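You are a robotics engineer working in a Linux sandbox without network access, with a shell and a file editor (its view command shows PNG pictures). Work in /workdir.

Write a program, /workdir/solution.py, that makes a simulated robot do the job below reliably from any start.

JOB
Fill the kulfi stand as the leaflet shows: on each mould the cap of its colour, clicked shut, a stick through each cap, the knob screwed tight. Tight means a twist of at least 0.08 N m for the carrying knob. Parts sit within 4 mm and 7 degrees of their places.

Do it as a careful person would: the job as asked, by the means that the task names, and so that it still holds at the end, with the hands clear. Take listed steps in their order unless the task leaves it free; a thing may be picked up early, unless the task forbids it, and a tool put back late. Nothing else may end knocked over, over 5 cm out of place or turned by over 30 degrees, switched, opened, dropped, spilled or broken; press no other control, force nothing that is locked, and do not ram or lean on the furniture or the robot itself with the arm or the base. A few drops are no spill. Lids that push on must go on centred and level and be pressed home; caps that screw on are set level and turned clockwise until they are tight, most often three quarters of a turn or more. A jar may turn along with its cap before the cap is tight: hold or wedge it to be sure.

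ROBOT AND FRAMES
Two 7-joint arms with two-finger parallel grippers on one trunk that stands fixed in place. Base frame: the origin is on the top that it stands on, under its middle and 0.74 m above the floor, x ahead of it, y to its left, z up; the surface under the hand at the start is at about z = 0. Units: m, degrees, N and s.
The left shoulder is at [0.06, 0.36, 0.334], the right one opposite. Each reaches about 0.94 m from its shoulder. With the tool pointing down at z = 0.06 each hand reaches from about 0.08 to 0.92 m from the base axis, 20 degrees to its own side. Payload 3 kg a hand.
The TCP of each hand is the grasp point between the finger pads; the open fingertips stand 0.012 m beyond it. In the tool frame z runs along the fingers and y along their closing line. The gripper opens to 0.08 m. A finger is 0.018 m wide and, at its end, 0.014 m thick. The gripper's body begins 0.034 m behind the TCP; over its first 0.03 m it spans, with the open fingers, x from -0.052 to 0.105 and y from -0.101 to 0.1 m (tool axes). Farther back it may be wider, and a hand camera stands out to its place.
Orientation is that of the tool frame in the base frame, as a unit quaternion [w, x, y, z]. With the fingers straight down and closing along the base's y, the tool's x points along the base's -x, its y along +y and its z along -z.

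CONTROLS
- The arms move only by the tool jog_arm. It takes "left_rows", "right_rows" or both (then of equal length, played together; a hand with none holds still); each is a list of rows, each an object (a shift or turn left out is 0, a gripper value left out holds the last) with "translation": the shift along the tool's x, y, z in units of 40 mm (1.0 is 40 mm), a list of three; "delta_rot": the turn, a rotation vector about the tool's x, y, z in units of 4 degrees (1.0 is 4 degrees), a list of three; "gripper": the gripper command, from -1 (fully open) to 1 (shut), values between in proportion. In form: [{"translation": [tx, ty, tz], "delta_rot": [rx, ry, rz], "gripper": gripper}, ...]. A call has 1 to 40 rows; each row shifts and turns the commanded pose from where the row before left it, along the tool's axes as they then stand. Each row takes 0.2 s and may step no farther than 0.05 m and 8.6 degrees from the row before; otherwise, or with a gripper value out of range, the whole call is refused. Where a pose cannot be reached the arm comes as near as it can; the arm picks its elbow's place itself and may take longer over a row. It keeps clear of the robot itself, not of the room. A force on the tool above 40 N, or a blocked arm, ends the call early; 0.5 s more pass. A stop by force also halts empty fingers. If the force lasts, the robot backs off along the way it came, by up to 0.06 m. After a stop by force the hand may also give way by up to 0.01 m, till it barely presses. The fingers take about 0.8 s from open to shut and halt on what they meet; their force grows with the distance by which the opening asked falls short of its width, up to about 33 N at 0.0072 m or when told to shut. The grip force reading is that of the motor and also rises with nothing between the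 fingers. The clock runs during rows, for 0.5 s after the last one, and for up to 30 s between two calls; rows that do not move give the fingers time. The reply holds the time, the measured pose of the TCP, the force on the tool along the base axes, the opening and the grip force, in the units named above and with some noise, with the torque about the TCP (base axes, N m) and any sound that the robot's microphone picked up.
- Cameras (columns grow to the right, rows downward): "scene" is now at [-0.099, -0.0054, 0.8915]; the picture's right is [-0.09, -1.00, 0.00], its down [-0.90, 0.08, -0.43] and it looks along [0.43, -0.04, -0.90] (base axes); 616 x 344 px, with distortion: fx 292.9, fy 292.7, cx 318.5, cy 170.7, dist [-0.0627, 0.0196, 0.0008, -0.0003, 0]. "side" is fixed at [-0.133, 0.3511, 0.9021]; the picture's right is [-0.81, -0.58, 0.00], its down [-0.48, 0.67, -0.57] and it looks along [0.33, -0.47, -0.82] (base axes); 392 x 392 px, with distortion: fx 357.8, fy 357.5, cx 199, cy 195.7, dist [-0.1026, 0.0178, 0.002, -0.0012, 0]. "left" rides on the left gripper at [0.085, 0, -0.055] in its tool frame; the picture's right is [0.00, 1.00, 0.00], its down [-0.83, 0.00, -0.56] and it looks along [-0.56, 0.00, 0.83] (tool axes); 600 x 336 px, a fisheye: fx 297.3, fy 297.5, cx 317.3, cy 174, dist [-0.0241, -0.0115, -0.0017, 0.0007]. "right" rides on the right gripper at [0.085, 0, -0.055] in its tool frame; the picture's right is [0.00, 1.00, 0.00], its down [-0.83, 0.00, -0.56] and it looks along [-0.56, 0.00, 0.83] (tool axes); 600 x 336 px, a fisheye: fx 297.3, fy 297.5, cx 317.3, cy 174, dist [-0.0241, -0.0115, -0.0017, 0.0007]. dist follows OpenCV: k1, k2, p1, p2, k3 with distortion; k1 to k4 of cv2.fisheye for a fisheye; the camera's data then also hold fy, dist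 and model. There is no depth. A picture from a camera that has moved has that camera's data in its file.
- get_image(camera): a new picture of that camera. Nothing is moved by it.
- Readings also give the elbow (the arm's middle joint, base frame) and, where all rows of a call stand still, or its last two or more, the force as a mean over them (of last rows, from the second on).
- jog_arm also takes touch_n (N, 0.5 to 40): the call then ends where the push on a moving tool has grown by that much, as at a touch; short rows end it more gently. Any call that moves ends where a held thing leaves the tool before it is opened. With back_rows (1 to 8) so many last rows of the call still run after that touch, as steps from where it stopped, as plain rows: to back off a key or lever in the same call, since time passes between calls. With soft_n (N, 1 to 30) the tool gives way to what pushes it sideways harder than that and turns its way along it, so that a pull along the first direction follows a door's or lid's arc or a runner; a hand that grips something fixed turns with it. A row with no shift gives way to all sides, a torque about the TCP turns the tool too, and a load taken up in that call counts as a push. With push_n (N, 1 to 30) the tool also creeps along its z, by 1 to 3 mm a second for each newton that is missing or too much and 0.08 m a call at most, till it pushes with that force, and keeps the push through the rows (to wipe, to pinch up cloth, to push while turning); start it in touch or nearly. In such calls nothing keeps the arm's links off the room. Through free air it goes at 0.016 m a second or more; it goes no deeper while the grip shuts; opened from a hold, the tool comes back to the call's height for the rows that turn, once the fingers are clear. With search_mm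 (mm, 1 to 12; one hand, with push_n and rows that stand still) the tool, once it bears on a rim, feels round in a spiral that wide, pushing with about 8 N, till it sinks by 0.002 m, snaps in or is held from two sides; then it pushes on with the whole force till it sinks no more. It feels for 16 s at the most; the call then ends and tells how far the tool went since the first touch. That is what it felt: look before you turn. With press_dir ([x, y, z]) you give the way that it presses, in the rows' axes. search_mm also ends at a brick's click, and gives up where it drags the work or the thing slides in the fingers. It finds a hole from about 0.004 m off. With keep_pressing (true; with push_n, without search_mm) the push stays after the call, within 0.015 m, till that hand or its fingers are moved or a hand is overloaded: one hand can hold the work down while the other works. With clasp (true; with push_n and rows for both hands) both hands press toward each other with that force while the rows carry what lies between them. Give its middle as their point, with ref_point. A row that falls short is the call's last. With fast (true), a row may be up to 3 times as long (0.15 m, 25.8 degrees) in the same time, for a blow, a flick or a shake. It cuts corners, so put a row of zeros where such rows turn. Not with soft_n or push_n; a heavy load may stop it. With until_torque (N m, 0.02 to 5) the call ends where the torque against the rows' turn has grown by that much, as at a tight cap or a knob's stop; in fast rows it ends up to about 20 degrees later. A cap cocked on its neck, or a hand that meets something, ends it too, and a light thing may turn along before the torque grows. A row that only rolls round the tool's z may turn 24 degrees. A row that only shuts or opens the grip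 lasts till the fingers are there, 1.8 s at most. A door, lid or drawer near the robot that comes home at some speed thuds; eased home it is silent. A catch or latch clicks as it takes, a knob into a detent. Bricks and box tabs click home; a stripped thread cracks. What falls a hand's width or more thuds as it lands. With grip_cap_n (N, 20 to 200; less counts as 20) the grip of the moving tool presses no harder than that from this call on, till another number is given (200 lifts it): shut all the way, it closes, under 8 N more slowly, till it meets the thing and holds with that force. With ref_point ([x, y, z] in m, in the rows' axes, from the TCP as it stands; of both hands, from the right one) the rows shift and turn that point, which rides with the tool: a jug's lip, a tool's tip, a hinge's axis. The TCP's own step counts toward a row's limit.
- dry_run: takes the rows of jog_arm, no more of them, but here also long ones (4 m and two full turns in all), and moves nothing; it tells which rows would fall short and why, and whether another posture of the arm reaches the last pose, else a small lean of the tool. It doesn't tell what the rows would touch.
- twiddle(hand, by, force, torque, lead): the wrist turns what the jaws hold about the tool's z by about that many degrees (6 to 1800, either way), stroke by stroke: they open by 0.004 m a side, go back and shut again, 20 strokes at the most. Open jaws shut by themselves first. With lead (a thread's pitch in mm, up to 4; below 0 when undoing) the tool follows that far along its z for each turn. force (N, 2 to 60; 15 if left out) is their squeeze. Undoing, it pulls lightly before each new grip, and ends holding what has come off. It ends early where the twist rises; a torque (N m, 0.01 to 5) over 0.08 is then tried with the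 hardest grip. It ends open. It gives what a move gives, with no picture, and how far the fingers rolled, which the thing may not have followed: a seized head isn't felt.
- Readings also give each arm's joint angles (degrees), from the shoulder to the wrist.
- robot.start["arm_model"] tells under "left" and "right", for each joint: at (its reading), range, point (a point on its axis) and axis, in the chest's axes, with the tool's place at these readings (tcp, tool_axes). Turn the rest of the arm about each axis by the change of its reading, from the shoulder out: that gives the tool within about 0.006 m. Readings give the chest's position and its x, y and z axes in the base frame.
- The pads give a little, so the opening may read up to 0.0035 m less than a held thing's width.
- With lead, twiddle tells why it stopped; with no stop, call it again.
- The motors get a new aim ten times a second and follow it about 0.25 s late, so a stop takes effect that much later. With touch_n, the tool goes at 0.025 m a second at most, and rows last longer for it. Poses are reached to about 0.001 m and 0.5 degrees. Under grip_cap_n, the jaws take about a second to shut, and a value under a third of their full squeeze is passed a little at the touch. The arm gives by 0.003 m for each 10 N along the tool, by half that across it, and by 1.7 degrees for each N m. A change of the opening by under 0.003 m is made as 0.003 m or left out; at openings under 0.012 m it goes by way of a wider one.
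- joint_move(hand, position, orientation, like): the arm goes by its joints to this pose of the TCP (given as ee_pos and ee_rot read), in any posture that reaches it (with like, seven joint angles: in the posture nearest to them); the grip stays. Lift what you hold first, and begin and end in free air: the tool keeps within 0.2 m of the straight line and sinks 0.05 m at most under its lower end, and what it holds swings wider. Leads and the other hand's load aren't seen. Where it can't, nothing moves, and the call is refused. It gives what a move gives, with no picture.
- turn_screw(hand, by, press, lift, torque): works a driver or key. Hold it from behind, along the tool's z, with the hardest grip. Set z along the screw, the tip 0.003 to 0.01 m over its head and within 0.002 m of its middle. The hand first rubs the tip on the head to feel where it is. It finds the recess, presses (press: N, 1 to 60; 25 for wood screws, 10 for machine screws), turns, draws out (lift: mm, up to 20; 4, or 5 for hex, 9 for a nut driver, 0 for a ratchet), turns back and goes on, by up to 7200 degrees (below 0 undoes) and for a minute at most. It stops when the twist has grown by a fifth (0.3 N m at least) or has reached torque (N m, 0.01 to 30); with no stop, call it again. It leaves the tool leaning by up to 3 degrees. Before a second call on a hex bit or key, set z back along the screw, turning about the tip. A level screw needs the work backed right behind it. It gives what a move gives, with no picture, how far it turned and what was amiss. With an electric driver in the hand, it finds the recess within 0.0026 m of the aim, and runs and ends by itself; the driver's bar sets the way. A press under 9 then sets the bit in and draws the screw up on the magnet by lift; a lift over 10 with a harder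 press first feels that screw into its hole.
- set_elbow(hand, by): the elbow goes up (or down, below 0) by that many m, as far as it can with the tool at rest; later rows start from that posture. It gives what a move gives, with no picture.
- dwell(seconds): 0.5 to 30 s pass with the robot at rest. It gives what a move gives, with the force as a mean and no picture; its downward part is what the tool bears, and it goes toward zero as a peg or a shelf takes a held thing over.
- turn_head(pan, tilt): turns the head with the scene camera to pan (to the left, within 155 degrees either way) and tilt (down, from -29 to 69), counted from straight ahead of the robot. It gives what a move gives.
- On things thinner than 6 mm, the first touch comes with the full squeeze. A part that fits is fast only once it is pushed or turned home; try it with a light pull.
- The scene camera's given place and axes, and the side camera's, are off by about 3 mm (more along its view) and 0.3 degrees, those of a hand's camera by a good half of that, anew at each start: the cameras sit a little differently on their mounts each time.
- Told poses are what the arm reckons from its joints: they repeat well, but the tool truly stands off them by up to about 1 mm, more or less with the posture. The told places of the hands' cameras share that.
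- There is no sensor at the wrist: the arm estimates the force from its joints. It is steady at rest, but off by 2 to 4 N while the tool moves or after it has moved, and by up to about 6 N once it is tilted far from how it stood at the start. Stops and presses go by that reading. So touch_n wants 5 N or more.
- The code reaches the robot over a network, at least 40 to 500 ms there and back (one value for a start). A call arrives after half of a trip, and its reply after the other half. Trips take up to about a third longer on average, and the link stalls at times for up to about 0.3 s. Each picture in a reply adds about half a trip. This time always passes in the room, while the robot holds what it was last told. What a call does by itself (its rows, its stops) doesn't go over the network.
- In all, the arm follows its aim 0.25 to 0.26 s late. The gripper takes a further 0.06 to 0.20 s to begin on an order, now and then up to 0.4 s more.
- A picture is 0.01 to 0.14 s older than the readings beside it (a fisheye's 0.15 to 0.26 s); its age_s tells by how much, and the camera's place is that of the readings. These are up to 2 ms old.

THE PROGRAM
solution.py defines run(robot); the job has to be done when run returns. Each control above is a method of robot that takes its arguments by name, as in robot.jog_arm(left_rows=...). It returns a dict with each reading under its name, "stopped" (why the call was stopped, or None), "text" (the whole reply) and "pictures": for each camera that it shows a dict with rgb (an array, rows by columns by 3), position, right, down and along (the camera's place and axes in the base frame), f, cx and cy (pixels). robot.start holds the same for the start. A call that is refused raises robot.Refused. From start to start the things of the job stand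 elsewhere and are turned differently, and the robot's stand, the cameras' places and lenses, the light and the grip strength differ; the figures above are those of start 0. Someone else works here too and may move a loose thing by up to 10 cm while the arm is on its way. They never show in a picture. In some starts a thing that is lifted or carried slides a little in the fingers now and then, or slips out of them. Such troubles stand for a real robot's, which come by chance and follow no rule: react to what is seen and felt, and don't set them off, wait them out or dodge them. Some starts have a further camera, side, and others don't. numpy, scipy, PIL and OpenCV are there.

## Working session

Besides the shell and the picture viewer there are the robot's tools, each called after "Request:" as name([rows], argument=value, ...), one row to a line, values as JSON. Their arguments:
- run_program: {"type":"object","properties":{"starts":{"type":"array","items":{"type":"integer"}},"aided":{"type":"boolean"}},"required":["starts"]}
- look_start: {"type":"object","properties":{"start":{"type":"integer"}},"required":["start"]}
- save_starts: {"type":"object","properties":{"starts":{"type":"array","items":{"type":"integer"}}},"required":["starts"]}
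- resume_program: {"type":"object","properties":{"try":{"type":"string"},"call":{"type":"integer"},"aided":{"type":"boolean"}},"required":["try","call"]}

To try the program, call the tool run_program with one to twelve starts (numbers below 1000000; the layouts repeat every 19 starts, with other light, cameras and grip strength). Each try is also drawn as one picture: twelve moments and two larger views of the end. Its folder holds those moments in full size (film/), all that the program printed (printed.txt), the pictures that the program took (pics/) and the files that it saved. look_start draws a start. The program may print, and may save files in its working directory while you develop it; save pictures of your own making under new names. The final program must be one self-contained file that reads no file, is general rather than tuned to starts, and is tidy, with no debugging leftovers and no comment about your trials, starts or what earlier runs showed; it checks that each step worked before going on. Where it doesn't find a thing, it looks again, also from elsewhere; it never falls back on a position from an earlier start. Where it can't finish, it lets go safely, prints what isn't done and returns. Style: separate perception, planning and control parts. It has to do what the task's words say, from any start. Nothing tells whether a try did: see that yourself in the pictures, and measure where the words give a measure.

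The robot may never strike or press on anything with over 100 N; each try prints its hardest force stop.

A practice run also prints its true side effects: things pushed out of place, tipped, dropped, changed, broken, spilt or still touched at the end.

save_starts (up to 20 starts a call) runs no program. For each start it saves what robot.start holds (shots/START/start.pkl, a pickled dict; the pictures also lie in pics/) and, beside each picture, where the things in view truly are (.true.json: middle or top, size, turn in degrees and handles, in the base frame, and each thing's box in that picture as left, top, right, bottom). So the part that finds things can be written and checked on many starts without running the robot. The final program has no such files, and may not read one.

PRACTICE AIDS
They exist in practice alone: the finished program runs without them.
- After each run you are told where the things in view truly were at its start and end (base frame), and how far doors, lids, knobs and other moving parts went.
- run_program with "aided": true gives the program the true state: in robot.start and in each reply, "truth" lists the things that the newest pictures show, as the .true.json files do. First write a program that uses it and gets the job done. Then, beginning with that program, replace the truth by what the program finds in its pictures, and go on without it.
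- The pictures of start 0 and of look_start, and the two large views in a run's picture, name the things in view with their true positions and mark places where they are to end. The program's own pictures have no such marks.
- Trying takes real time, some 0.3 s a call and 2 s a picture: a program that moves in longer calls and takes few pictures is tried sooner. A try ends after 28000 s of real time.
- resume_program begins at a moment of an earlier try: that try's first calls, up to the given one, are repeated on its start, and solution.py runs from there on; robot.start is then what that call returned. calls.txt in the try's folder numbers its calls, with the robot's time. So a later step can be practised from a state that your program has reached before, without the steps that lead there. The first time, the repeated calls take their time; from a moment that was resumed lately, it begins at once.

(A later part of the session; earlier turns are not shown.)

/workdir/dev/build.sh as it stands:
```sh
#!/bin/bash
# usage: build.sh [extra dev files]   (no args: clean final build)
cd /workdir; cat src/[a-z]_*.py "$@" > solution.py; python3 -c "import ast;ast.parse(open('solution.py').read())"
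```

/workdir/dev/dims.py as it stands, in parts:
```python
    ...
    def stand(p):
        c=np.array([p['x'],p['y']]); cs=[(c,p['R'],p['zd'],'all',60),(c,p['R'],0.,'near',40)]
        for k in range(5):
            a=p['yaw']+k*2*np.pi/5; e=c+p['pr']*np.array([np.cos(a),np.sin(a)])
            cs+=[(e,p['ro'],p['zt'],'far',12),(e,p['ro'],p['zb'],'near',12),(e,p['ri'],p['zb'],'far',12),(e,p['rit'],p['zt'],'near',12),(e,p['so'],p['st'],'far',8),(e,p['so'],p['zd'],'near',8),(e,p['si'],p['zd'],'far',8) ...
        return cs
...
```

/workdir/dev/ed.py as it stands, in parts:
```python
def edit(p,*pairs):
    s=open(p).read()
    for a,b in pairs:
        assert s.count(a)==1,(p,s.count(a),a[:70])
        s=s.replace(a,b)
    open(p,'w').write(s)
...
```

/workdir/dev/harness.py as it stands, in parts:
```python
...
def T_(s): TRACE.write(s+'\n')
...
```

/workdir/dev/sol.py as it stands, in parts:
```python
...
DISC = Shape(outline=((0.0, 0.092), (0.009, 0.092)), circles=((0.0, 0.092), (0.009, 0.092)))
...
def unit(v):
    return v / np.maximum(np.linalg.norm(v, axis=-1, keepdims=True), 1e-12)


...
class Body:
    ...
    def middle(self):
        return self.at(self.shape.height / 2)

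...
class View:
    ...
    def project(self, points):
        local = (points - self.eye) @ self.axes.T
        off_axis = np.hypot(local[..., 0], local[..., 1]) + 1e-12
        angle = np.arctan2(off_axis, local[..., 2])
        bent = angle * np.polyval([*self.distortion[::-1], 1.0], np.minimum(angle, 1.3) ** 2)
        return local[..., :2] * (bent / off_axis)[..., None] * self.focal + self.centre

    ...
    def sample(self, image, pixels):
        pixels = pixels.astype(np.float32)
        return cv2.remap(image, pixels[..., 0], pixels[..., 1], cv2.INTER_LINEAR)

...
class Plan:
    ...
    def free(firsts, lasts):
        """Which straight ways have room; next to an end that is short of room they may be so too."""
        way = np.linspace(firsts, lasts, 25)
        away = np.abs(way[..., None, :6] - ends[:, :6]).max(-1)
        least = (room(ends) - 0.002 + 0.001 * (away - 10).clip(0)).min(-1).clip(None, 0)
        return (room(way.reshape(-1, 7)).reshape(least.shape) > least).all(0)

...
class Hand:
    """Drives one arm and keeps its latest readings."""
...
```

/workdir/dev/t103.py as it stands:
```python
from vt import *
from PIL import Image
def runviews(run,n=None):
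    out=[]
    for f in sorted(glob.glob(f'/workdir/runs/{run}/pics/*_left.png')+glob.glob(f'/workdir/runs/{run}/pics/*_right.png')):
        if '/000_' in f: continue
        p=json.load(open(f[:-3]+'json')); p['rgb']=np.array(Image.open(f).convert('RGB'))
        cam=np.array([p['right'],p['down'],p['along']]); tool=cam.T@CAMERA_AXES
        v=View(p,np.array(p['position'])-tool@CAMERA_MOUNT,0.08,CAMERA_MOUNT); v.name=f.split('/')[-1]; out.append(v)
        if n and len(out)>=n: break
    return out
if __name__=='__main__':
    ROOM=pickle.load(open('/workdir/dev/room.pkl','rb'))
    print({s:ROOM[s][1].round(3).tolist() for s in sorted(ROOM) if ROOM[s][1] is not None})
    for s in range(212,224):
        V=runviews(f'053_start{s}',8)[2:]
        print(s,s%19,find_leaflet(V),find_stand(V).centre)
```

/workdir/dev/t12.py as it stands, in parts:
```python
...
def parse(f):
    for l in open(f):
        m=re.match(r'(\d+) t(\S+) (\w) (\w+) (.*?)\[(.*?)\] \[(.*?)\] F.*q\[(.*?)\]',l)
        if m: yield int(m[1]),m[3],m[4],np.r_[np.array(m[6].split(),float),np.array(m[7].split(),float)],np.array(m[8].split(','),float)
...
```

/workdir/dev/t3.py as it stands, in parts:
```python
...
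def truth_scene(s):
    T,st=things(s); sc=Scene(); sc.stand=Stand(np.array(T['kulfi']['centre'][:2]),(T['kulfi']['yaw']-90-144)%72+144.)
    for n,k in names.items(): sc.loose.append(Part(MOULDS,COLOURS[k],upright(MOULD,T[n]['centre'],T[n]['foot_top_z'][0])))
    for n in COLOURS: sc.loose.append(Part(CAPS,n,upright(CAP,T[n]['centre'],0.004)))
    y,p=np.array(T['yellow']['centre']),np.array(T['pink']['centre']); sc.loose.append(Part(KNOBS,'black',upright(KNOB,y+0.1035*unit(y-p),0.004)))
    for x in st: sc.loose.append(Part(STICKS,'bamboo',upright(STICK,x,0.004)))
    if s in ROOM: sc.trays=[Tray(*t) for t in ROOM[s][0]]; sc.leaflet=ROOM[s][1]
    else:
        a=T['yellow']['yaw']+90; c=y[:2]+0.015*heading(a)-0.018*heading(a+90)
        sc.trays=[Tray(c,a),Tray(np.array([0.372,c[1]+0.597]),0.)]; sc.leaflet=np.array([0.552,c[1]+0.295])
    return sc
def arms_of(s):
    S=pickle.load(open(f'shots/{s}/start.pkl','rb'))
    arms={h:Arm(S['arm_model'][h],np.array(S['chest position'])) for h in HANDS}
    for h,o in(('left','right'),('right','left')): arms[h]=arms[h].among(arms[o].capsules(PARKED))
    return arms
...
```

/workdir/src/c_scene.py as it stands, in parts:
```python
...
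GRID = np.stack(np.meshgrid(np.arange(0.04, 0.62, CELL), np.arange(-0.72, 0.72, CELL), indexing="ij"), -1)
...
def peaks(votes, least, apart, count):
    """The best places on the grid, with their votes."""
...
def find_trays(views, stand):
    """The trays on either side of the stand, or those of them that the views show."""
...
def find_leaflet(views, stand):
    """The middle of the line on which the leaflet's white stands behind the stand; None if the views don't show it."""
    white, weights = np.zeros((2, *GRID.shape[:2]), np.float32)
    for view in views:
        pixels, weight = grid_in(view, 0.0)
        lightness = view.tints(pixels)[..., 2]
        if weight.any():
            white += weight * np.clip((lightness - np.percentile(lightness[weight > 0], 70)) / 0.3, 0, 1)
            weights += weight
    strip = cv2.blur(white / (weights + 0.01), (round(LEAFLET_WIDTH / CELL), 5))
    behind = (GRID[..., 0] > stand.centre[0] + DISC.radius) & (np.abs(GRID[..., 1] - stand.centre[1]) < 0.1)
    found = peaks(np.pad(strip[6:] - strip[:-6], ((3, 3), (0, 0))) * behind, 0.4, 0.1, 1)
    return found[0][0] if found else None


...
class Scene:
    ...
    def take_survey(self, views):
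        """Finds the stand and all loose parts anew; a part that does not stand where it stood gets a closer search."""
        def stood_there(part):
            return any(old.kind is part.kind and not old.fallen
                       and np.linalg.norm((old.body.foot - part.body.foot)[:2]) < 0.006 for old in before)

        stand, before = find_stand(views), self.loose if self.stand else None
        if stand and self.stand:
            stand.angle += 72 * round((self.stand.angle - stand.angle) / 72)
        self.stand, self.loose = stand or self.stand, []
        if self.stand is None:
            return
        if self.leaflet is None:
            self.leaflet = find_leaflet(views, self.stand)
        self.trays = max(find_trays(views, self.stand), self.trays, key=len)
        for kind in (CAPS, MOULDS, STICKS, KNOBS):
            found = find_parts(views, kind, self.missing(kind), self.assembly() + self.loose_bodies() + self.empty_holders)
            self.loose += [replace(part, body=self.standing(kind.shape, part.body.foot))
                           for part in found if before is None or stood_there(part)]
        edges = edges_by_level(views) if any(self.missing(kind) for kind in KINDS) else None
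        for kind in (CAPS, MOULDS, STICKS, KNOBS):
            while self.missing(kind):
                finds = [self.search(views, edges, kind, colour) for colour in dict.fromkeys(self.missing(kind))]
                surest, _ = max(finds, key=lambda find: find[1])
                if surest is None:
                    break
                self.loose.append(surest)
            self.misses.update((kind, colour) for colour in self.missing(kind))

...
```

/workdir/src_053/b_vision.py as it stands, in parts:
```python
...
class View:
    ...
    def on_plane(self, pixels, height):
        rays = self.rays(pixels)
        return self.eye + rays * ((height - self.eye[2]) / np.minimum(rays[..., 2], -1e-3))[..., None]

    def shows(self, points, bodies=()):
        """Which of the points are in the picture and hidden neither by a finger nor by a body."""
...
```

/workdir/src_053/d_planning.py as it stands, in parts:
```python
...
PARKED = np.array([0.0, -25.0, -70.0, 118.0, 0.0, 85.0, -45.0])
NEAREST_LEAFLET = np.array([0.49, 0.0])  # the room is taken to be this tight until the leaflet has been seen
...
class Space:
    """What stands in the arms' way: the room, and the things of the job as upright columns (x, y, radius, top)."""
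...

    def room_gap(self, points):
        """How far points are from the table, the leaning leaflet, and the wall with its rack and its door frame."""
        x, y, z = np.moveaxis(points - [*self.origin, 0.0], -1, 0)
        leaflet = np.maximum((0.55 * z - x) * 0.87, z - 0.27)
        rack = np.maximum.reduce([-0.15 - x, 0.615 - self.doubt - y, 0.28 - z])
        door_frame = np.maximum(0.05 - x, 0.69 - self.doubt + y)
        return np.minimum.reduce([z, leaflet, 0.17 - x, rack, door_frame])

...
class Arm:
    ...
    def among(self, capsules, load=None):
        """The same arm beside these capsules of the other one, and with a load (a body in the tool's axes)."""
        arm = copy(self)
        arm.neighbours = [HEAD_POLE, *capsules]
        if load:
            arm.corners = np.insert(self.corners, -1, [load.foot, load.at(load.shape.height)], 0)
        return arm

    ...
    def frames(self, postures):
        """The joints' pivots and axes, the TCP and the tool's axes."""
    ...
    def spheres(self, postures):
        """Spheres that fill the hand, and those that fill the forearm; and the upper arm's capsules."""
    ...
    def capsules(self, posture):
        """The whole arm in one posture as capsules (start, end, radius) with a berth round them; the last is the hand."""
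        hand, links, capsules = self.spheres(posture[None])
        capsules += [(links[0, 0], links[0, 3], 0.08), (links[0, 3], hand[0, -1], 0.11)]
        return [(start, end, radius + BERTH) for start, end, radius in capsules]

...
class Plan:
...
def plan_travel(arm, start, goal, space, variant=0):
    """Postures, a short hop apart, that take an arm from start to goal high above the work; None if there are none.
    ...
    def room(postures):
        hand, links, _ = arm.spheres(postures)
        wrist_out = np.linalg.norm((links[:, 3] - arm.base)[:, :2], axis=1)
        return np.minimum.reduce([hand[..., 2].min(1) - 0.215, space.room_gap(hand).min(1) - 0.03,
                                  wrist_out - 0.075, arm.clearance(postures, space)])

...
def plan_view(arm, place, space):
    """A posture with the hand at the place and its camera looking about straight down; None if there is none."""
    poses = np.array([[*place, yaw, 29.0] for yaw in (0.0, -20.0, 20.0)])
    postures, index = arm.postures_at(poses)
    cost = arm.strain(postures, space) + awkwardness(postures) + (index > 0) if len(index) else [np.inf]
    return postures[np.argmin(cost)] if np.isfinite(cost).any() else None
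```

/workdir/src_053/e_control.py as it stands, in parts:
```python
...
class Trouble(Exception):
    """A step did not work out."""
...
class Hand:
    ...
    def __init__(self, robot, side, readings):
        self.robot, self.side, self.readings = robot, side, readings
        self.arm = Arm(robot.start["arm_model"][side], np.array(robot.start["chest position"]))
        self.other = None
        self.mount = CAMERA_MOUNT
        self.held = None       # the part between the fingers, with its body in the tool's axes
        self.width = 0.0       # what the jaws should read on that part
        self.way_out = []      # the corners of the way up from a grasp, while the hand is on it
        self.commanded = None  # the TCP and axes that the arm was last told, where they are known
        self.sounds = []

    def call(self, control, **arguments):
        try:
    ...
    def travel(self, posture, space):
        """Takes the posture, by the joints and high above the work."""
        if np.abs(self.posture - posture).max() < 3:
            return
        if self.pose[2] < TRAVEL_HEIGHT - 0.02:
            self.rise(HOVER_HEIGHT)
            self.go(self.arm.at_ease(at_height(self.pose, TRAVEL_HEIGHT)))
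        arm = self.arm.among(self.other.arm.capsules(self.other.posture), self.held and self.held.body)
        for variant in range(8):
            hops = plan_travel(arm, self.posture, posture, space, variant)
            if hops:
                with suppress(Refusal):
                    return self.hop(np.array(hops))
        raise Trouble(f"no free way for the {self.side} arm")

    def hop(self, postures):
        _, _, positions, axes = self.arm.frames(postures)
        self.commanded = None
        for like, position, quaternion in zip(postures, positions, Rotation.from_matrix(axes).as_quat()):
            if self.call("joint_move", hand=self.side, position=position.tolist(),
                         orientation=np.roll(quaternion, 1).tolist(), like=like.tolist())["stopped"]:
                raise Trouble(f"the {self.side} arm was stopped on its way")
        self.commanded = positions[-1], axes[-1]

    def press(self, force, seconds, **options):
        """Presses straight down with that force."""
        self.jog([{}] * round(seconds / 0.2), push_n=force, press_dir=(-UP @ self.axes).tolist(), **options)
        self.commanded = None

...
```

View /workdir/dev/a.png

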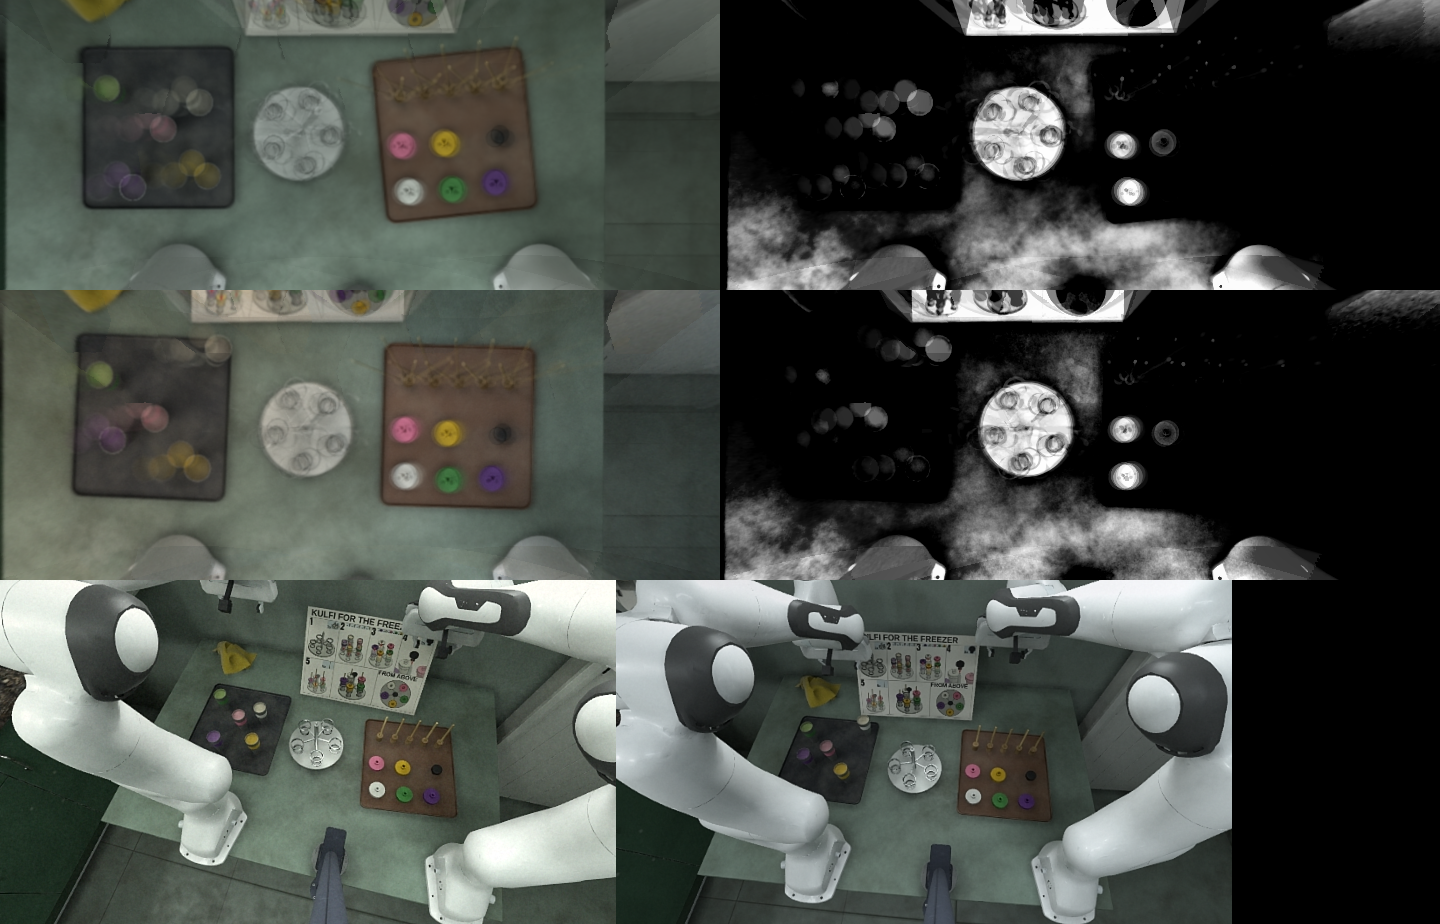

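```bash
cd /workdir && export OMP_NUM_THREADS=1 OPENBLAS_NUM_THREADS=1 && cat > dev/t108.py <<'E'
from t103 import *
import os
R={**pickle.load(open('dev/lf0.pkl','rb')),**pickle.load(open('dev/lf1.pkl','rb'))}; done=set(); E_=[]
for s in sorted(R,key=lambda s:(s%19,-s)):
    if s%19 in done: continue
    done.add(s%19); d=sorted(d for d in glob.glob(f'/workdir/runs/0[2-5]*_start{s}') if len(glob.glob(d+'/pics/*_left.png'))>6 and os.path.exists(d+'/pics/000_left.png'))[-1]
    V=runviews(d.split('/')[-1],8)[2:]; r=R[s]
    ys=np.arange(-0.8,0.8,0.002); P=np.stack(np.meshgrid(np.arange(0.15,0.42,0.004),ys,[0.0],indexing='ij'),-1)[:,:,0]
    tot=np.zeros(len(ys)); w=np.zeros(len(ys))
    for v in V:
        px=v.project(P); ok=v.sample(v.free.astype(np.float32),px)>0.99; im=np.log(v.sample(v.rgb,px)+5)
        g=np.linalg.norm(np.gradient(im,axis=1),axis=2); ok=ok&np.roll(ok,2,1)&np.roll(ok,-2,1); tot+=(g*ok).sum(0); w+=ok.sum(0)
    e=tot/(w+5); mid=np.mean([t[1] for t in r['trays']])
    a,b=[ys[(e*(np.abs(ys-mid-k*0.6)<0.08)).argmax()] for k in (-1,1)]; c=(a+b)/2
    row=np.array([r['lf'][1],r['stand'][1],mid]); E_.append(np.r_[row,np.median(row)]-c)
    print(s%19,'table %.3f %.3f centre %.3f'%(a,b,c),'leaflet/stand/trays/median off by',E_[-1].round(3))
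print(np.min(E_,0),np.max(E_,0))
E
python3 dev/t108.py; grep -n "leaflet" src/*.py | cut -c1-170
```

```text
0 table -0.686 0.506 centre -0.090 leaflet/stand/trays/median off by [-0.022  0.01  -0.009 -0.009]
1 table -0.586 0.606 centre 0.010 leaflet/stand/trays/median off by [-0.016 -0.01  -0.007 -0.01 ]
2 table -0.688 0.508 centre -0.090 leaflet/stand/trays/median off by [-0.018 -0.002 -0.003 -0.003]
3 table -0.636 0.558 centre -0.039 leaflet/stand/trays/median off by [-0.023 -0.019 -0.027 -0.023]
4 table -0.592 0.610 centre 0.009 leaflet/stand/trays/median off by [-0.001  0.023  0.002  0.002]
5 table -0.586 0.614 centre 0.014 leaflet/stand/trays/median off by [-0.002  0.008 -0.01  -0.002]
6 table -0.592 0.606 centre 0.007 leaflet/stand/trays/median off by [-0.029  0.007 -0.011 -0.011]
7 table -0.488 0.710 centre 0.111 leaflet/stand/trays/median off by [ 0.017 -0.007 -0.005 -0.005]
8 table -0.640 0.558 centre -0.041 leaflet/stand/trays/median off by [-0.005 -0.023 -0.013 -0.013]
9 table -0.588 0.610 centre 0.011 leaflet/stand/trays/median off by [ 0.003 -0.005 -0.015 -0.005]
10 table -0.488 0.704 centre 0.108 leaflet/stand/trays/median off by [-0.012 -0.002 -0.002 -0.002]
11 table -0.586 0.606 centre 0.010 leaflet/stand/trays/median off by [-0.002  0.014 -0.002 -0.002]
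12 table -0.542 0.664 centre 0.061 leaflet/stand/trays/median off by [-0.007  0.001 -0.007 -0.007]
13 table -0.538 0.662 centre 0.062 leaflet/stand/trays/median off by [-0.002 -0.002  0.    -0.002]
14 table -0.682 0.508 centre -0.087 leaflet/stand/trays/median off by [-0.007 -0.005  0.003 -0.005]
15 table -0.638 0.560 centre -0.039 leaflet/stand/trays/median off by [-0.001 -0.017 -0.021 -0.017]
16 table -0.488 0.712 centre 0.112 leaflet/stand/trays/median off by [-0.086  0.008 -0.008 -0.008]
17 table -0.586 0.614 centre 0.014 leaflet/stand/trays/median off by [-0.008 -0.014 -0.011 -0.011]
18 table -0.688 0.508 centre -0.090 leaflet/stand/trays/median off by [-0.008  0.002 -0.009 -0.008]
[-0.086 -0.023 -0.027 -0.023] [0.017 0.023 0.003 0.002]
src/a_model.py:1:"""Fills the kulfi stand as its leaflet shows: moulds, caps, knob, sticks.
src/a_model.py:27:# The leaflet's view from above, counter-clockwise from the ring at the front.
src/a_model.py:129:# The job's steps in the leaflet's order: a kind of part, and the colour of its place.
src/c_scene.py:224:def find_leaflet(views, stand):
src/c_scene.py:225:    """The middle of the line on which the leaflet's white stands behind the stand; None if the views don't show it."""
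src/c_scene.py:352:        self.leaflet = None
src/c_scene.py:363:        return 0.56 if self.leaflet is None else self.leaflet[0] - 0.005
src/c_scene.py:439:        if self.leaflet is None:
src/c_scene.py:440:            self.leaflet = find_leaflet(views, self.stand)
src/d_planning.py:25:NEAREST_LEAFLET = np.array([0.49, 0.0])  # the room is taken to be this tight until the leaflet has been seen
src/d_planning.py:96:    def __init__(self, bodies=(), trays=(), leaflet=None):
src/d_planning.py:99:        self.origin, self.doubt = (NEAREST_LEAFLET, 0.14) if leaflet is None else (leaflet, 0.04)
src/d_planning.py:102:        """How far points are from the table, the leaning leaflet, and the wall with its rack and its door frame."""
src/d_planning.py:104:        leaflet = np.maximum((0.55 * z - x) * 0.87, z - 0.27)
src/d_planning.py:107:        return np.minimum.reduce([z, leaflet, 0.17 - x, rack, door_frame])
src/f_job.py:34:        return Space(scene.assembly() + scene.loose_bodies(without) + scene.empty_holders, scene.trays, scene.leaflet)
src/f_job.py:428:        """Takes the leaflet's steps kind by kind; one that keeps failing comes again after the others of its kind."""
```

```bash
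cd /workdir && export OMP_NUM_THREADS=1 OPENBLAS_NUM_THREADS=1 && python3 - <<'E'
import sys; sys.path.insert(0,'dev')
from ed import edit
edit('src/c_scene.py',('''def find_leaflet(views, stand):
    """The middle of the line on which the leaflet's white stands behind the stand; None if the views don't show it."""
''','''def find_room(views, stand, trays):
    """The room's origin: as far ahead as the leaflet's foot, and midway between the trays; None without the leaflet."""
'''),('''    behind = (GRID[..., 0] > stand.centre[0] + DISC.radius) & (np.abs(GRID[..., 1] - stand.centre[1]) < 0.1)
    found = peaks(np.pad(strip[6:] - strip[:-6], ((3, 3), (0, 0))) * behind, 0.4, 0.1, 1)
    return found[0][0] if found else None
''','''    middle = np.mean([tray.centre for tray in trays], 0) if len(trays) == 2 else stand.centre
    behind = (GRID[..., 0] > stand.centre[0] + DISC.radius) & (np.abs(GRID[..., 1] - middle[1]) < 0.2)
    found = peaks(np.pad(strip[6:] - strip[:-6], ((3, 3), (0, 0))) * behind, 0.4, 0.1, 1)
    return np.array([found[0][0][0], middle[1]]) if found else None
'''),('''        if self.leaflet is None:
            self.leaflet = find_leaflet(views, self.stand)
        self.trays = max(find_trays(views, self.stand), self.trays, key=len)
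''','''        self.trays = max(find_trays(views, self.stand), self.trays, key=len)
        if self.room is None:
            self.room = find_room(views, self.stand, self.trays)
'''),('''        self.leaflet = None
''','''        self.room = None
'''),('0.56 if self.leaflet is None else self.leaflet[0] - 0.005','0.56 if self.room is None else self.room[0] - 0.005'))
edit('src/d_planning.py',('NEAREST_LEAFLET = np.array([0.49, 0.0])  # the room is taken to be this tight until the leaflet has been seen','TIGHTEST_ROOM = np.array([0.49, 0.0])  # where the room\'s origin is taken to be until it has been seen'),
 ('trays=(), leaflet=None):','trays=(), room=None):'),('(NEAREST_LEAFLET, 0.14) if leaflet is None else (leaflet, 0.04)','(TIGHTEST_ROOM, 0.14) if room is None else (room, 0.04)'))
edit('src/f_job.py',('scene.trays, scene.leaflet)','scene.trays, scene.room)'))
edit('src/e_control.py',('''        self.sounds = []

''','''        self.bumps = []        # capsules round the places where the hand was stopped on its way
        self.sounds = []

'''),('self.arm.among(self.other.arm.capsules(self.other.posture), self.held','self.arm.among(self.other.arm.capsules(self.other.posture) + self.bumps, self.held'),
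('''                raise Trouble(f"the {self.side} arm was stopped on its way")
''','''                if not self.held:
                    wrist, tcp, _ = self.arm.capsules(self.posture)[-1]
                    ahead = 0.1 * unit(position - tcp)
                    self.bumps.append((wrist + ahead, tcp + ahead, 0.05))
                raise Trouble(f"the {self.side} arm was stopped on its way")
'''))
E
awk 'length > 124 {print FILENAME": "FNR}' src/*.py; sed -i 's/sc\.leaflet/sc.room/g' dev/t3.py; grep -l "\.leaflet" dev/harness.py dev/e1[789].py
cat > dev/t109.py <<'E'
from t3 import *
# true room against a misjudged one: how often is the rack met before the arm is parked?
for s,true,wrong in ((10,[0.498,0.106],[0.618,-0.282]),(7,[0.556,0.106],[0.618,0.718]),(0,[0.554,-0.1],[0.62,0.1])):
    arms=arms_of(s); T=Space(room=np.array(true)); T.doubt=0.0; W=Space(room=np.array(wrong)); base=arms['left']; out=[]
    for place in ([0.39,0.07,0.35],[0.39,0.33,0.35],[0.29,0.21,0.35],[0.42,0.4,0.31]):
        q=plan_view(base,np.array(place),T); bumps=[]; res='x'
        for n in range(8):
            arm=base.among(arms['right'].capsules(PARKED)+bumps); hops=next(filter(None,(plan_travel(arm,q,PARKED,W,v) for v in range(8))),None)
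            if not hops: res=f'{n} then no way'; break
            hit=None
            for h in hops:
                way=np.linspace(q,h,40); hand,links,_=arm.spheres(way); g=np.minimum(T.room_gap(hand).min(1)-0.015,T.room_gap(links).min(1)-0.05)
                if (g[1:]<0).any(): i=np.argmax(g[1:]<0)+1; hit=h; q=way[max(i-3,0)]; break
                q=h
            if hit is None: res=str(n); break
            wrist,tcp,_=arm.capsules(q)[-1]; ahead=0.1*unit(arm.frames(hit[None])[2][0]-tcp); bumps.append((wrist+ahead,tcp+ahead,0.05))
        out.append(res)
    print(s,out,flush=True)
E
python3 dev/t109.py
```

```text
10 ['5', 'x', '2', 'x']
7 ['x', '4', 'x', 'x']
0 ['x', '4', '4', '3']
```

```bash
cd /workdir && export OMP_NUM_THREADS=1 OPENBLAS_NUM_THREADS=1 && python3 - <<'E'
import sys; sys.path.insert(0,'dev')
from ed import edit
edit('src/e_control.py',('''        self.bumps = []        # capsules round the places where the hand was stopped on its way
''','''        self.wary = False      # whether it has met something on a way that seemed free
'''),('self.other.arm.capsules(self.other.posture) + self.bumps,','self.other.arm.capsules(self.other.posture),'),
('''                if not self.held:
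                    wrist, tcp, _ = self.arm.capsules(self.posture)[-1]
                    ahead = 0.1 * unit(position - tcp)
                    self.bumps.append((wrist + ahead, tcp + ahead, 0.05))
''','''                self.wary = self.wary or not self.held
'''),('plan_travel(arm, self.posture, posture, space, variant)','plan_travel(arm, self.posture, posture, space.tightest() if self.wary else space, variant)'))
edit('src/d_planning.py',('''    def room_gap(self, points):
''','''    def tightest(self):
        """The same things in a room that is as tight as it can be."""
        space = Space(trays=self.trays)
        space.columns = self.columns
        return space

    def room_gap(self, points):
'''))
s=open('dev/t109.py').read()
s=s.replace("plan_travel(arm,q,PARKED,W,v)","plan_travel(arm,q,goal,W.tightest() if n else W,v)").replace("+bumps)",")").replace("bumps=[];","bumps=[]; goal=PARKED\n        if back: q,goal=goal,q\n       ").replace("for place in ([","for back in (0,1):\n      for place in ([")
open('dev/t109.py','w').write(s)
E
awk 'length > 124 {print FILENAME": "FNR}' src/*.py; python3 dev/t109.py
```

```text
10 ['x', 'x', 'x', 'x', '1', '1', '1', '1']
7 ['x', 'x', 'x', 'x', '1', '1', '1', '1']
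0 ['1', '1', '1', '1', '1', '1', '1', '1']
```

```bash
cd /workdir && export OMP_NUM_THREADS=1 OPENBLAS_NUM_THREADS=1 && python3 - <<'E'
import sys; sys.path.insert(0,'dev')
from ed import edit
s=open('src/e_control.py').read()
a=s.index('    def hop(self, postures):'); b=s.index('    def press(self')
s=s[:a]+'''    def hop(self, posture):
        """Takes a nearby posture by the joints; tells whether something stopped it."""
        _, _, (position,), (axes,) = self.arm.frames(posture[None])
        reply = self.call("joint_move", hand=self.side, position=position.tolist(),
                          orientation=np.roll(Rotation.from_matrix(axes).as_quat(), 1).tolist(), like=posture.tolist())
        self.commanded = None if reply["stopped"] else (position, axes)
        return bool(reply["stopped"])

    def hop_along(self, postures):
        """Goes through the postures; where the empty hand meets something, it goes back the way that it came."""
        passed = [self.posture]
        for posture in postures:
            if self.hop(posture):
                if not self.held:
                    self.wary = True
                    while passed and not self.hop(passed[-1]):
                        passed.pop()
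                raise Trouble(f"the {self.side} arm was stopped on its way")
            passed.append(posture)

'''+s[b:]
s=s.replace('return self.hop(np.array(hops))','return self.hop_along(hops)')
open('src/e_control.py','w').write(s)
s=open('dev/t109.py').read()
s=s.replace("hit=None\n","hit=None; q0=q\n").replace("wrist,tcp,_=arm.capsules(q)[-1]; ahead=0.1*unit(arm.frames(hit[None])[2][0]-tcp); bumps.append((wrist+ahead,tcp+ahead,0.05))","q=q0")
open('dev/t109.py','w').write(s)
E
awk 'length > 124 {print FILENAME": "FNR}' src/*.py; python3 dev/t109.py; grep -n "on_plane" src/*.py dev/harness.py; grep -n "def on_plane" -B1 -A12 src/b_vision.py; sed -n '/def travel/,/def press/p' src/e_control.py
```

```text
10 ['1', '1', '1', '1', '1', '1', '1', '1']
7 ['1', '1', '1', '1', '1', '1', '1', '1']
0 ['1', '1', '1', '1', '1', '1', '1', '1']
src/b_vision.py:156:    def on_plane(self, pixels, height):
155-
156:    def on_plane(self, pixels, height):
157-        rays = self.rays(pixels)
158-        return self.eye + rays * ((height - self.eye[2]) / np.minimum(rays[..., 2], -1e-3))[..., None]
159-
160-    def shows(self, points, bodies=()):
161-        """Which of the points are in the picture and hidden neither by a finger nor by a body."""
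162-        column, row = np.round(self.project(points)).astype(int).T
163-        seen = self.free[np.clip(row, 0, self.free.shape[0] - 1), np.clip(column, 0, self.free.shape[1] - 1)]
164-        towards = unit(self.eye - points)
165-        for body in bodies:
166-            reach = np.hypot(body.shape.height / 2, body.shape.radius)
167-            middle = body.middle - points
168-            along = (middle * towards).sum(1)
    def travel(self, posture, space):
        """Takes the posture, by the joints and high above the work."""
        if np.abs(self.posture - posture).max() < 3:
            return
        if self.pose[2] < TRAVEL_HEIGHT - 0.02:
            self.rise(HOVER_HEIGHT)
            self.go(self.arm.at_ease(at_height(self.pose, TRAVEL_HEIGHT)))
        arm = self.arm.among(self.other.arm.capsules(self.other.posture), self.held and self.held.body)
        for variant in range(8):
            hops = plan_travel(arm, self.posture, posture, space.tightest() if self.wary else space, variant)
            if hops:
                with suppress(Refusal):
                    return self.hop_along(hops)
        raise Trouble(f"no free way for the {self.side} arm")

    def hop(self, posture):
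        """Takes a nearby posture by the joints; tells whether something stopped it."""
        _, _, (position,), (axes,) = self.arm.frames(posture[None])
        reply = self.call("joint_move", hand=self.side, position=position.tolist(),
                          orientation=np.roll(Rotation.from_matrix(axes).as_quat(), 1).tolist(), like=posture.tolist())
        self.commanded = None if reply["stopped"] else (position, axes)
        return bool(reply["stopped"])

    def hop_along(self, postures):
        """Goes through the postures; where the empty hand meets something, it goes back the way that it came."""
        passed = [self.posture]
        for posture in postures:
            if self.hop(posture):
                if not self.held:
                    self.wary = True
                    while passed and not self.hop(passed[-1]):
                        passed.pop()
                raise Trouble(f"the {self.side} arm was stopped on its way")
            passed.append(posture)

    def press(self, force, seconds, **options):
```

```bash
cd /workdir && python3 - <<'E'
import sys; sys.path.insert(0,'dev')
from ed import edit
edit('src/b_vision.py',('''    def on_plane(self, pixels, height):
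        rays = self.rays(pixels)
        return self.eye + rays * ((height - self.eye[2]) / np.minimum(rays[..., 2], -1e-3))[..., None]

''',''))
E
grep -n "rays(" src/*.py | cut -c1-140; cat > dev/e20.py <<'E'

# hook: pretends that each arm was stopped once on a way by the joints
FAKED=set(); _hop=Hand.hop; COUNT=Counter()
def hop(h,posture):
    r=_hop(h,posture); j=JOB[0]
    if j.step is not None and h.side not in FAKED:
        COUNT[h.side]+=1
        if COUNT[h.side]==2: FAKED.add(h.side); T_(f'!! FAKE STOP {h.side} room {j.scene.room}'); return True
    return r
Hand.hop=hop
E
dev/build.sh dev/harness.py dev/e20.py
```

```text
src/b_vision.py:148:    def rays(self, pixels):
src/c_scene.py:204:def find_trays(views, stand):
src/c_scene.py:440:        self.trays = max(find_trays(views, self.stand), self.trays, key=len)
```

Request:
run_program(starts=[219,16], aided=true)

```text
start 219: the program ran to its end; ended at 1119 s after 567 calls; force stops 0; side effects: none; picture: runs/055_start219/film.png
truly, at the start (base frame, m): kulfi stand middle [0.34, 0.108, 0.074], turned -16.0 degrees; mango mould middle [0.253, 0.315, 0.048], turned -90.0 degrees; bamboo stick middle [0.405, -0.086, 0.074], turned -89.0 degrees; pista mould middle [0.393, 0.475, 0.048], turned -90.0 degrees; bamboo stick middle [0.406, -0.136, 0.074], turned -89.0 degrees; rose mould middle [0.328, 0.385, 0.048], turned -90.0 degrees; bamboo stick middle [0.407, -0.186, 0.074], turned -89.0 degrees; malai mould middle [0.451, 0.319, 0.048], turned -77.0 degrees; bamboo stick middle [0.408, -0.236, 0.074], turned -89.0 degrees; jamun mould middle [0.271, 0.413, 0.048], turned 95.0 degrees; bamboo stick middle [0.409, -0.286, 0.074], turned -89.0 degrees; yellow mould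 cap middle [0.306, -0.168, 0.016], turned -89.0 degrees; green mould cap middle [0.217, -0.175, 0.016], turned -89.0 degrees; pink mould cap middle [0.31, -0.083, 0.016], turned -89.0 degrees; white mould cap middle [0.22, -0.09, 0.016], turned -89.0 degrees; purple mould cap middle [0.223, -0.26, 0.016], turned -89.0 degrees
truly, at the end (base frame, m): kulfi stand middle [0.341, 0.107, 0.074], turned -17.0 degrees; mango mould middle [0.276, 0.106, 0.056], turned 61.0 degrees; bamboo stick middle [0.277, 0.105, 0.086], turned -41.0 degrees; pista mould middle [0.322, 0.046, 0.056], turned -107.0 degrees; bamboo stick middle [0.393, 0.072, 0.086], turned -80.0 degrees; rose mould middle [0.394, 0.071, 0.056], turned -95.0 degrees; bamboo stick middle [0.32, 0.167, 0.086], turned -86.0 degrees; malai mould middle [0.393, 0.146, 0.056], turned -88.0 degrees; bamboo stick middle [0.323, 0.046, 0.086], turned -90.0 degrees; jamun mould middle [0.32, 0.168, 0.056], turned -116.0 degrees; bamboo stick middle [0.393, 0.146, 0.086], turned -98.0 degrees; yellow mould cap middle [0.276, 0.106, 0.102], turned -48.0 degrees; green mould cap middle [0.322, 0.046, 0.102], turned 129.0 degrees; pink mould cap middle [0.394, 0.071, 0.102], turned -64.0 degrees; white mould cap middle [0.393, 0.146, 0.102], turned -112.0 degrees; purple mould cap middle [0.32, 0.168, 0.102], turned -20.0 degrees
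yellow mould: the right arm was stopped on its way; looking again

start 16: the program ran to its end; ended at 1173 s after 596 calls; force stops 0; side effects: none; picture: runs/055_start16/film.png
truly, at the start (base frame, m): kulfi stand middle [0.352, 0.122, 0.074], turned -4.0 degrees; mango mould middle [0.283, 0.31, 0.048], turned -90.0 degrees; bamboo stick middle [0.422, -0.08, 0.074], turned -84.0 degrees; pista mould middle [0.422, 0.471, 0.048], turned -90.0 degrees; bamboo stick middle [0.427, -0.13, 0.074], turned -84.0 degrees; rose mould middle [0.358, 0.38, 0.048], turned -90.0 degrees; bamboo stick middle [0.432, -0.179, 0.074], turned -84.0 degrees; malai mould middle [0.4, 0.322, 0.048], turned -95.0 degrees; bamboo stick middle [0.438, -0.229, 0.074], turned -84.0 degrees; jamun mould middle [0.265, 0.429, 0.048], turned -41.0 degrees; bamboo stick middle [0.443, -0.279, 0.074], turned -84.0 degrees; yellow mould cap middle [0.331, -0.17, 0.016], turned -84.0 degrees; green mould cap middle [0.242, -0.184, 0.016], turned -84.0 degrees; pink mould cap middle [0.327, -0.085, 0.016], turned -84.0 degrees; white mould cap middle [0.238, -0.099, 0.016], turned -84.0 degrees; purple mould cap middle [0.256, -0.268, 0.016], turned -84.0 degrees
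truly, at the end (base frame, m): kulfi stand middle [0.352, 0.122, 0.074], turned -4.0 degrees; mango mould middle [0.29, 0.105, 0.056], turned -106.0 degrees; bamboo stick middle [0.29, 0.105, 0.086], turned -31.0 degrees; pista mould middle [0.348, 0.058, 0.056], turned -81.0 degrees; bamboo stick middle [0.394, 0.171, 0.086], turned -90.0 degrees; rose mould middle [0.412, 0.098, 0.056], turned -106.0 degrees; bamboo stick middle [0.318, 0.175, 0.086], turned -78.0 degrees; malai mould middle [0.394, 0.171, 0.056], turned -94.0 degrees; bamboo stick middle [0.348, 0.059, 0.086], turned -94.0 degrees; jamun mould middle [0.318, 0.176, 0.056], turned 127.0 degrees; bamboo stick middle [0.411, 0.097, 0.086], turned -67.0 degrees; yellow mould cap middle [0.29, 0.105, 0.102], turned -35.0 degrees; green mould cap middle [0.348, 0.058, 0.102], turned -56.0 degrees; pink mould cap middle [0.412, 0.098, 0.102], turned -43.0 degrees; white mould cap middle [0.394, 0.171, 0.102], turned -93.0 degrees; purple mould cap middle [0.318, 0.176, 0.102], turned 8.0 degrees
green mould: the right arm was stopped on its way; looking again
green cap: there is no way to carry the cap; looking again
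```

```bash
cd /workdir && grep -h -A6 'FAKE STOP' runs/055_start219/trace.txt | cut -c1-150; sed -n 140,157p src/b_vision.py; python3 - <<'E'
s=open('/workdir/src/b_vision.py').read()
a=s.index('    def rays(self'); b=s.index('    def shows(self')
open('/workdir/src/b_vision.py','w').write(s[:a]+s[b:])
E
dev/build.sh && wc -l solution.py && awk 'length > 124 {print FILENAME": "FNR}' solution.py; cat > dev/lint.py <<'E'
import ast,re,collections,builtins
src=open('/workdir/solution.py').read(); t=ast.parse(src)
defs=set(); used=collections.Counter(); names=set()
for n in ast.walk(t):
    if isinstance(n,(ast.FunctionDef,ast.ClassDef)): defs.add(n.name)
    if isinstance(n,ast.Name) and isinstance(n.ctx,ast.Store): defs.add(n.id)
    if isinstance(n,ast.Attribute) and isinstance(n.ctx,ast.Store): defs.add(n.attr)
    if isinstance(n,ast.alias): defs.add(n.asname or n.name)
    if isinstance(n,ast.arg): defs.add(n.arg)
    if isinstance(n,ast.ExceptHandler) and n.name: defs.add(n.name)
    if isinstance(n,ast.Name) and isinstance(n.ctx,ast.Load): used[n.id]+=1; names.add(n.id)
    if isinstance(n,ast.Attribute) and isinstance(n.ctx,ast.Load): used[n.attr]+=1
print('unused:',sorted(d for d in defs if not used[d])); print('undefined:',sorted(names-defs-set(dir(builtins))))
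own={n.attr for n in ast.walk(t) if isinstance(n,ast.Attribute) and isinstance(n.value,ast.Name) and n.value.id in('self','scene','hand','space','arm','view','part','plan')}
print('unknown attributes:',sorted(own-defs))
E
python3 dev/lint.py; cp -r src src_056; cp solution.py dev/final_056.py
```

```text
!! FAKE STOP right room [0.498 0.107]
33 t58.1 r joi  [0.3518 0.0828 0.2403] [108.3  21.3] F[ 1.4  1.3 -0.3] w0.0801 q[24,23,38,104,-17,86,-42] 0.4 
34 t60.8 r joi  [ 0.3901 -0.0709  0.3504] [-0.1 29. ] F[ 1.4 -1.1  0.6] w0.0801 q[26,-5,7,120,16,90,30] 8.5 
!! the right arm was stopped on its way
35 t62.1 r joi  [ 0.3498 -0.1205  0.3199] [-0. 29.] F[ 1.4 -0.1 -0.3] w0.0801 q[31,-14,1,134,15,85,27] 1.6 
   picture 8 yellow-mould survey<attempt
38 t65.2 r joi  [ 0.2501 -0.2609  0.3199] [-0.2 29.1] F[ 2.5 -1.6 -0.2] w0.0801 q[13,-43,4,157,11,94,14] 0.2 
--
!! FAKE STOP left room [0.498 0.107]
47 t78.7 l joi  [0.2224 0.4763 0.4805] [18.5 30.3] F[ 2.6  2.3 -1. ] w0.0801 q[-9,-42,-30,132,10,124,-14] 0.4 
48 t80.7 l joi  [0.2091 0.7914 0.3857] [18.5 -7.6] F[ 2.3 -0.3  1.6] w0.0801 q[-1,-24,-69,118,1,85,-46] 0.6 
!! the left arm was stopped on its way
== yellow-mould
49 t84.8 r joi  [ 0.3944 -0.5109  0.5284] [71.5 10.2] F[-0.3 -0.7  0. ] w0.0801 q[10,-28,-20,114,-18,105,-82] 0.2 
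50 t87.0 r joi  [ 0.5428 -0.1102  0.3637] [139.  25.] F[ 1.  -1.2 -1.5] w0.0801 q[13,12,28,101,-34,94,-99] 1.6 

    def project(self, points):
        local = (points - self.eye) @ self.axes.T
        off_axis = np.hypot(local[..., 0], local[..., 1]) + 1e-12
        angle = np.arctan2(off_axis, local[..., 2])
        bent = angle * np.polyval([*self.distortion[::-1], 1.0], np.minimum(angle, 1.3) ** 2)
        return local[..., :2] * (bent / off_axis)[..., None] * self.focal + self.centre

    def rays(self, pixels):
        flat = (pixels - self.centre) / self.focal
        bent = np.linalg.norm(flat, axis=-1) + 1e-12
        angle = bent
        for _ in range(4):
            angle = bent / np.polyval([*self.distortion[::-1], 1.0], angle ** 2)
        return np.concatenate([flat * (np.sin(angle) / bent)[..., None], np.cos(angle)[..., None]], -1) @ self.axes

    def shows(self, points, bodies=()):
        """Which of the points are in the picture and hidden neither by a finger nor by a body."""
2256 solution.py
unused: ['_', '__init__', 'run']
undefined: []
unknown attributes: []
```

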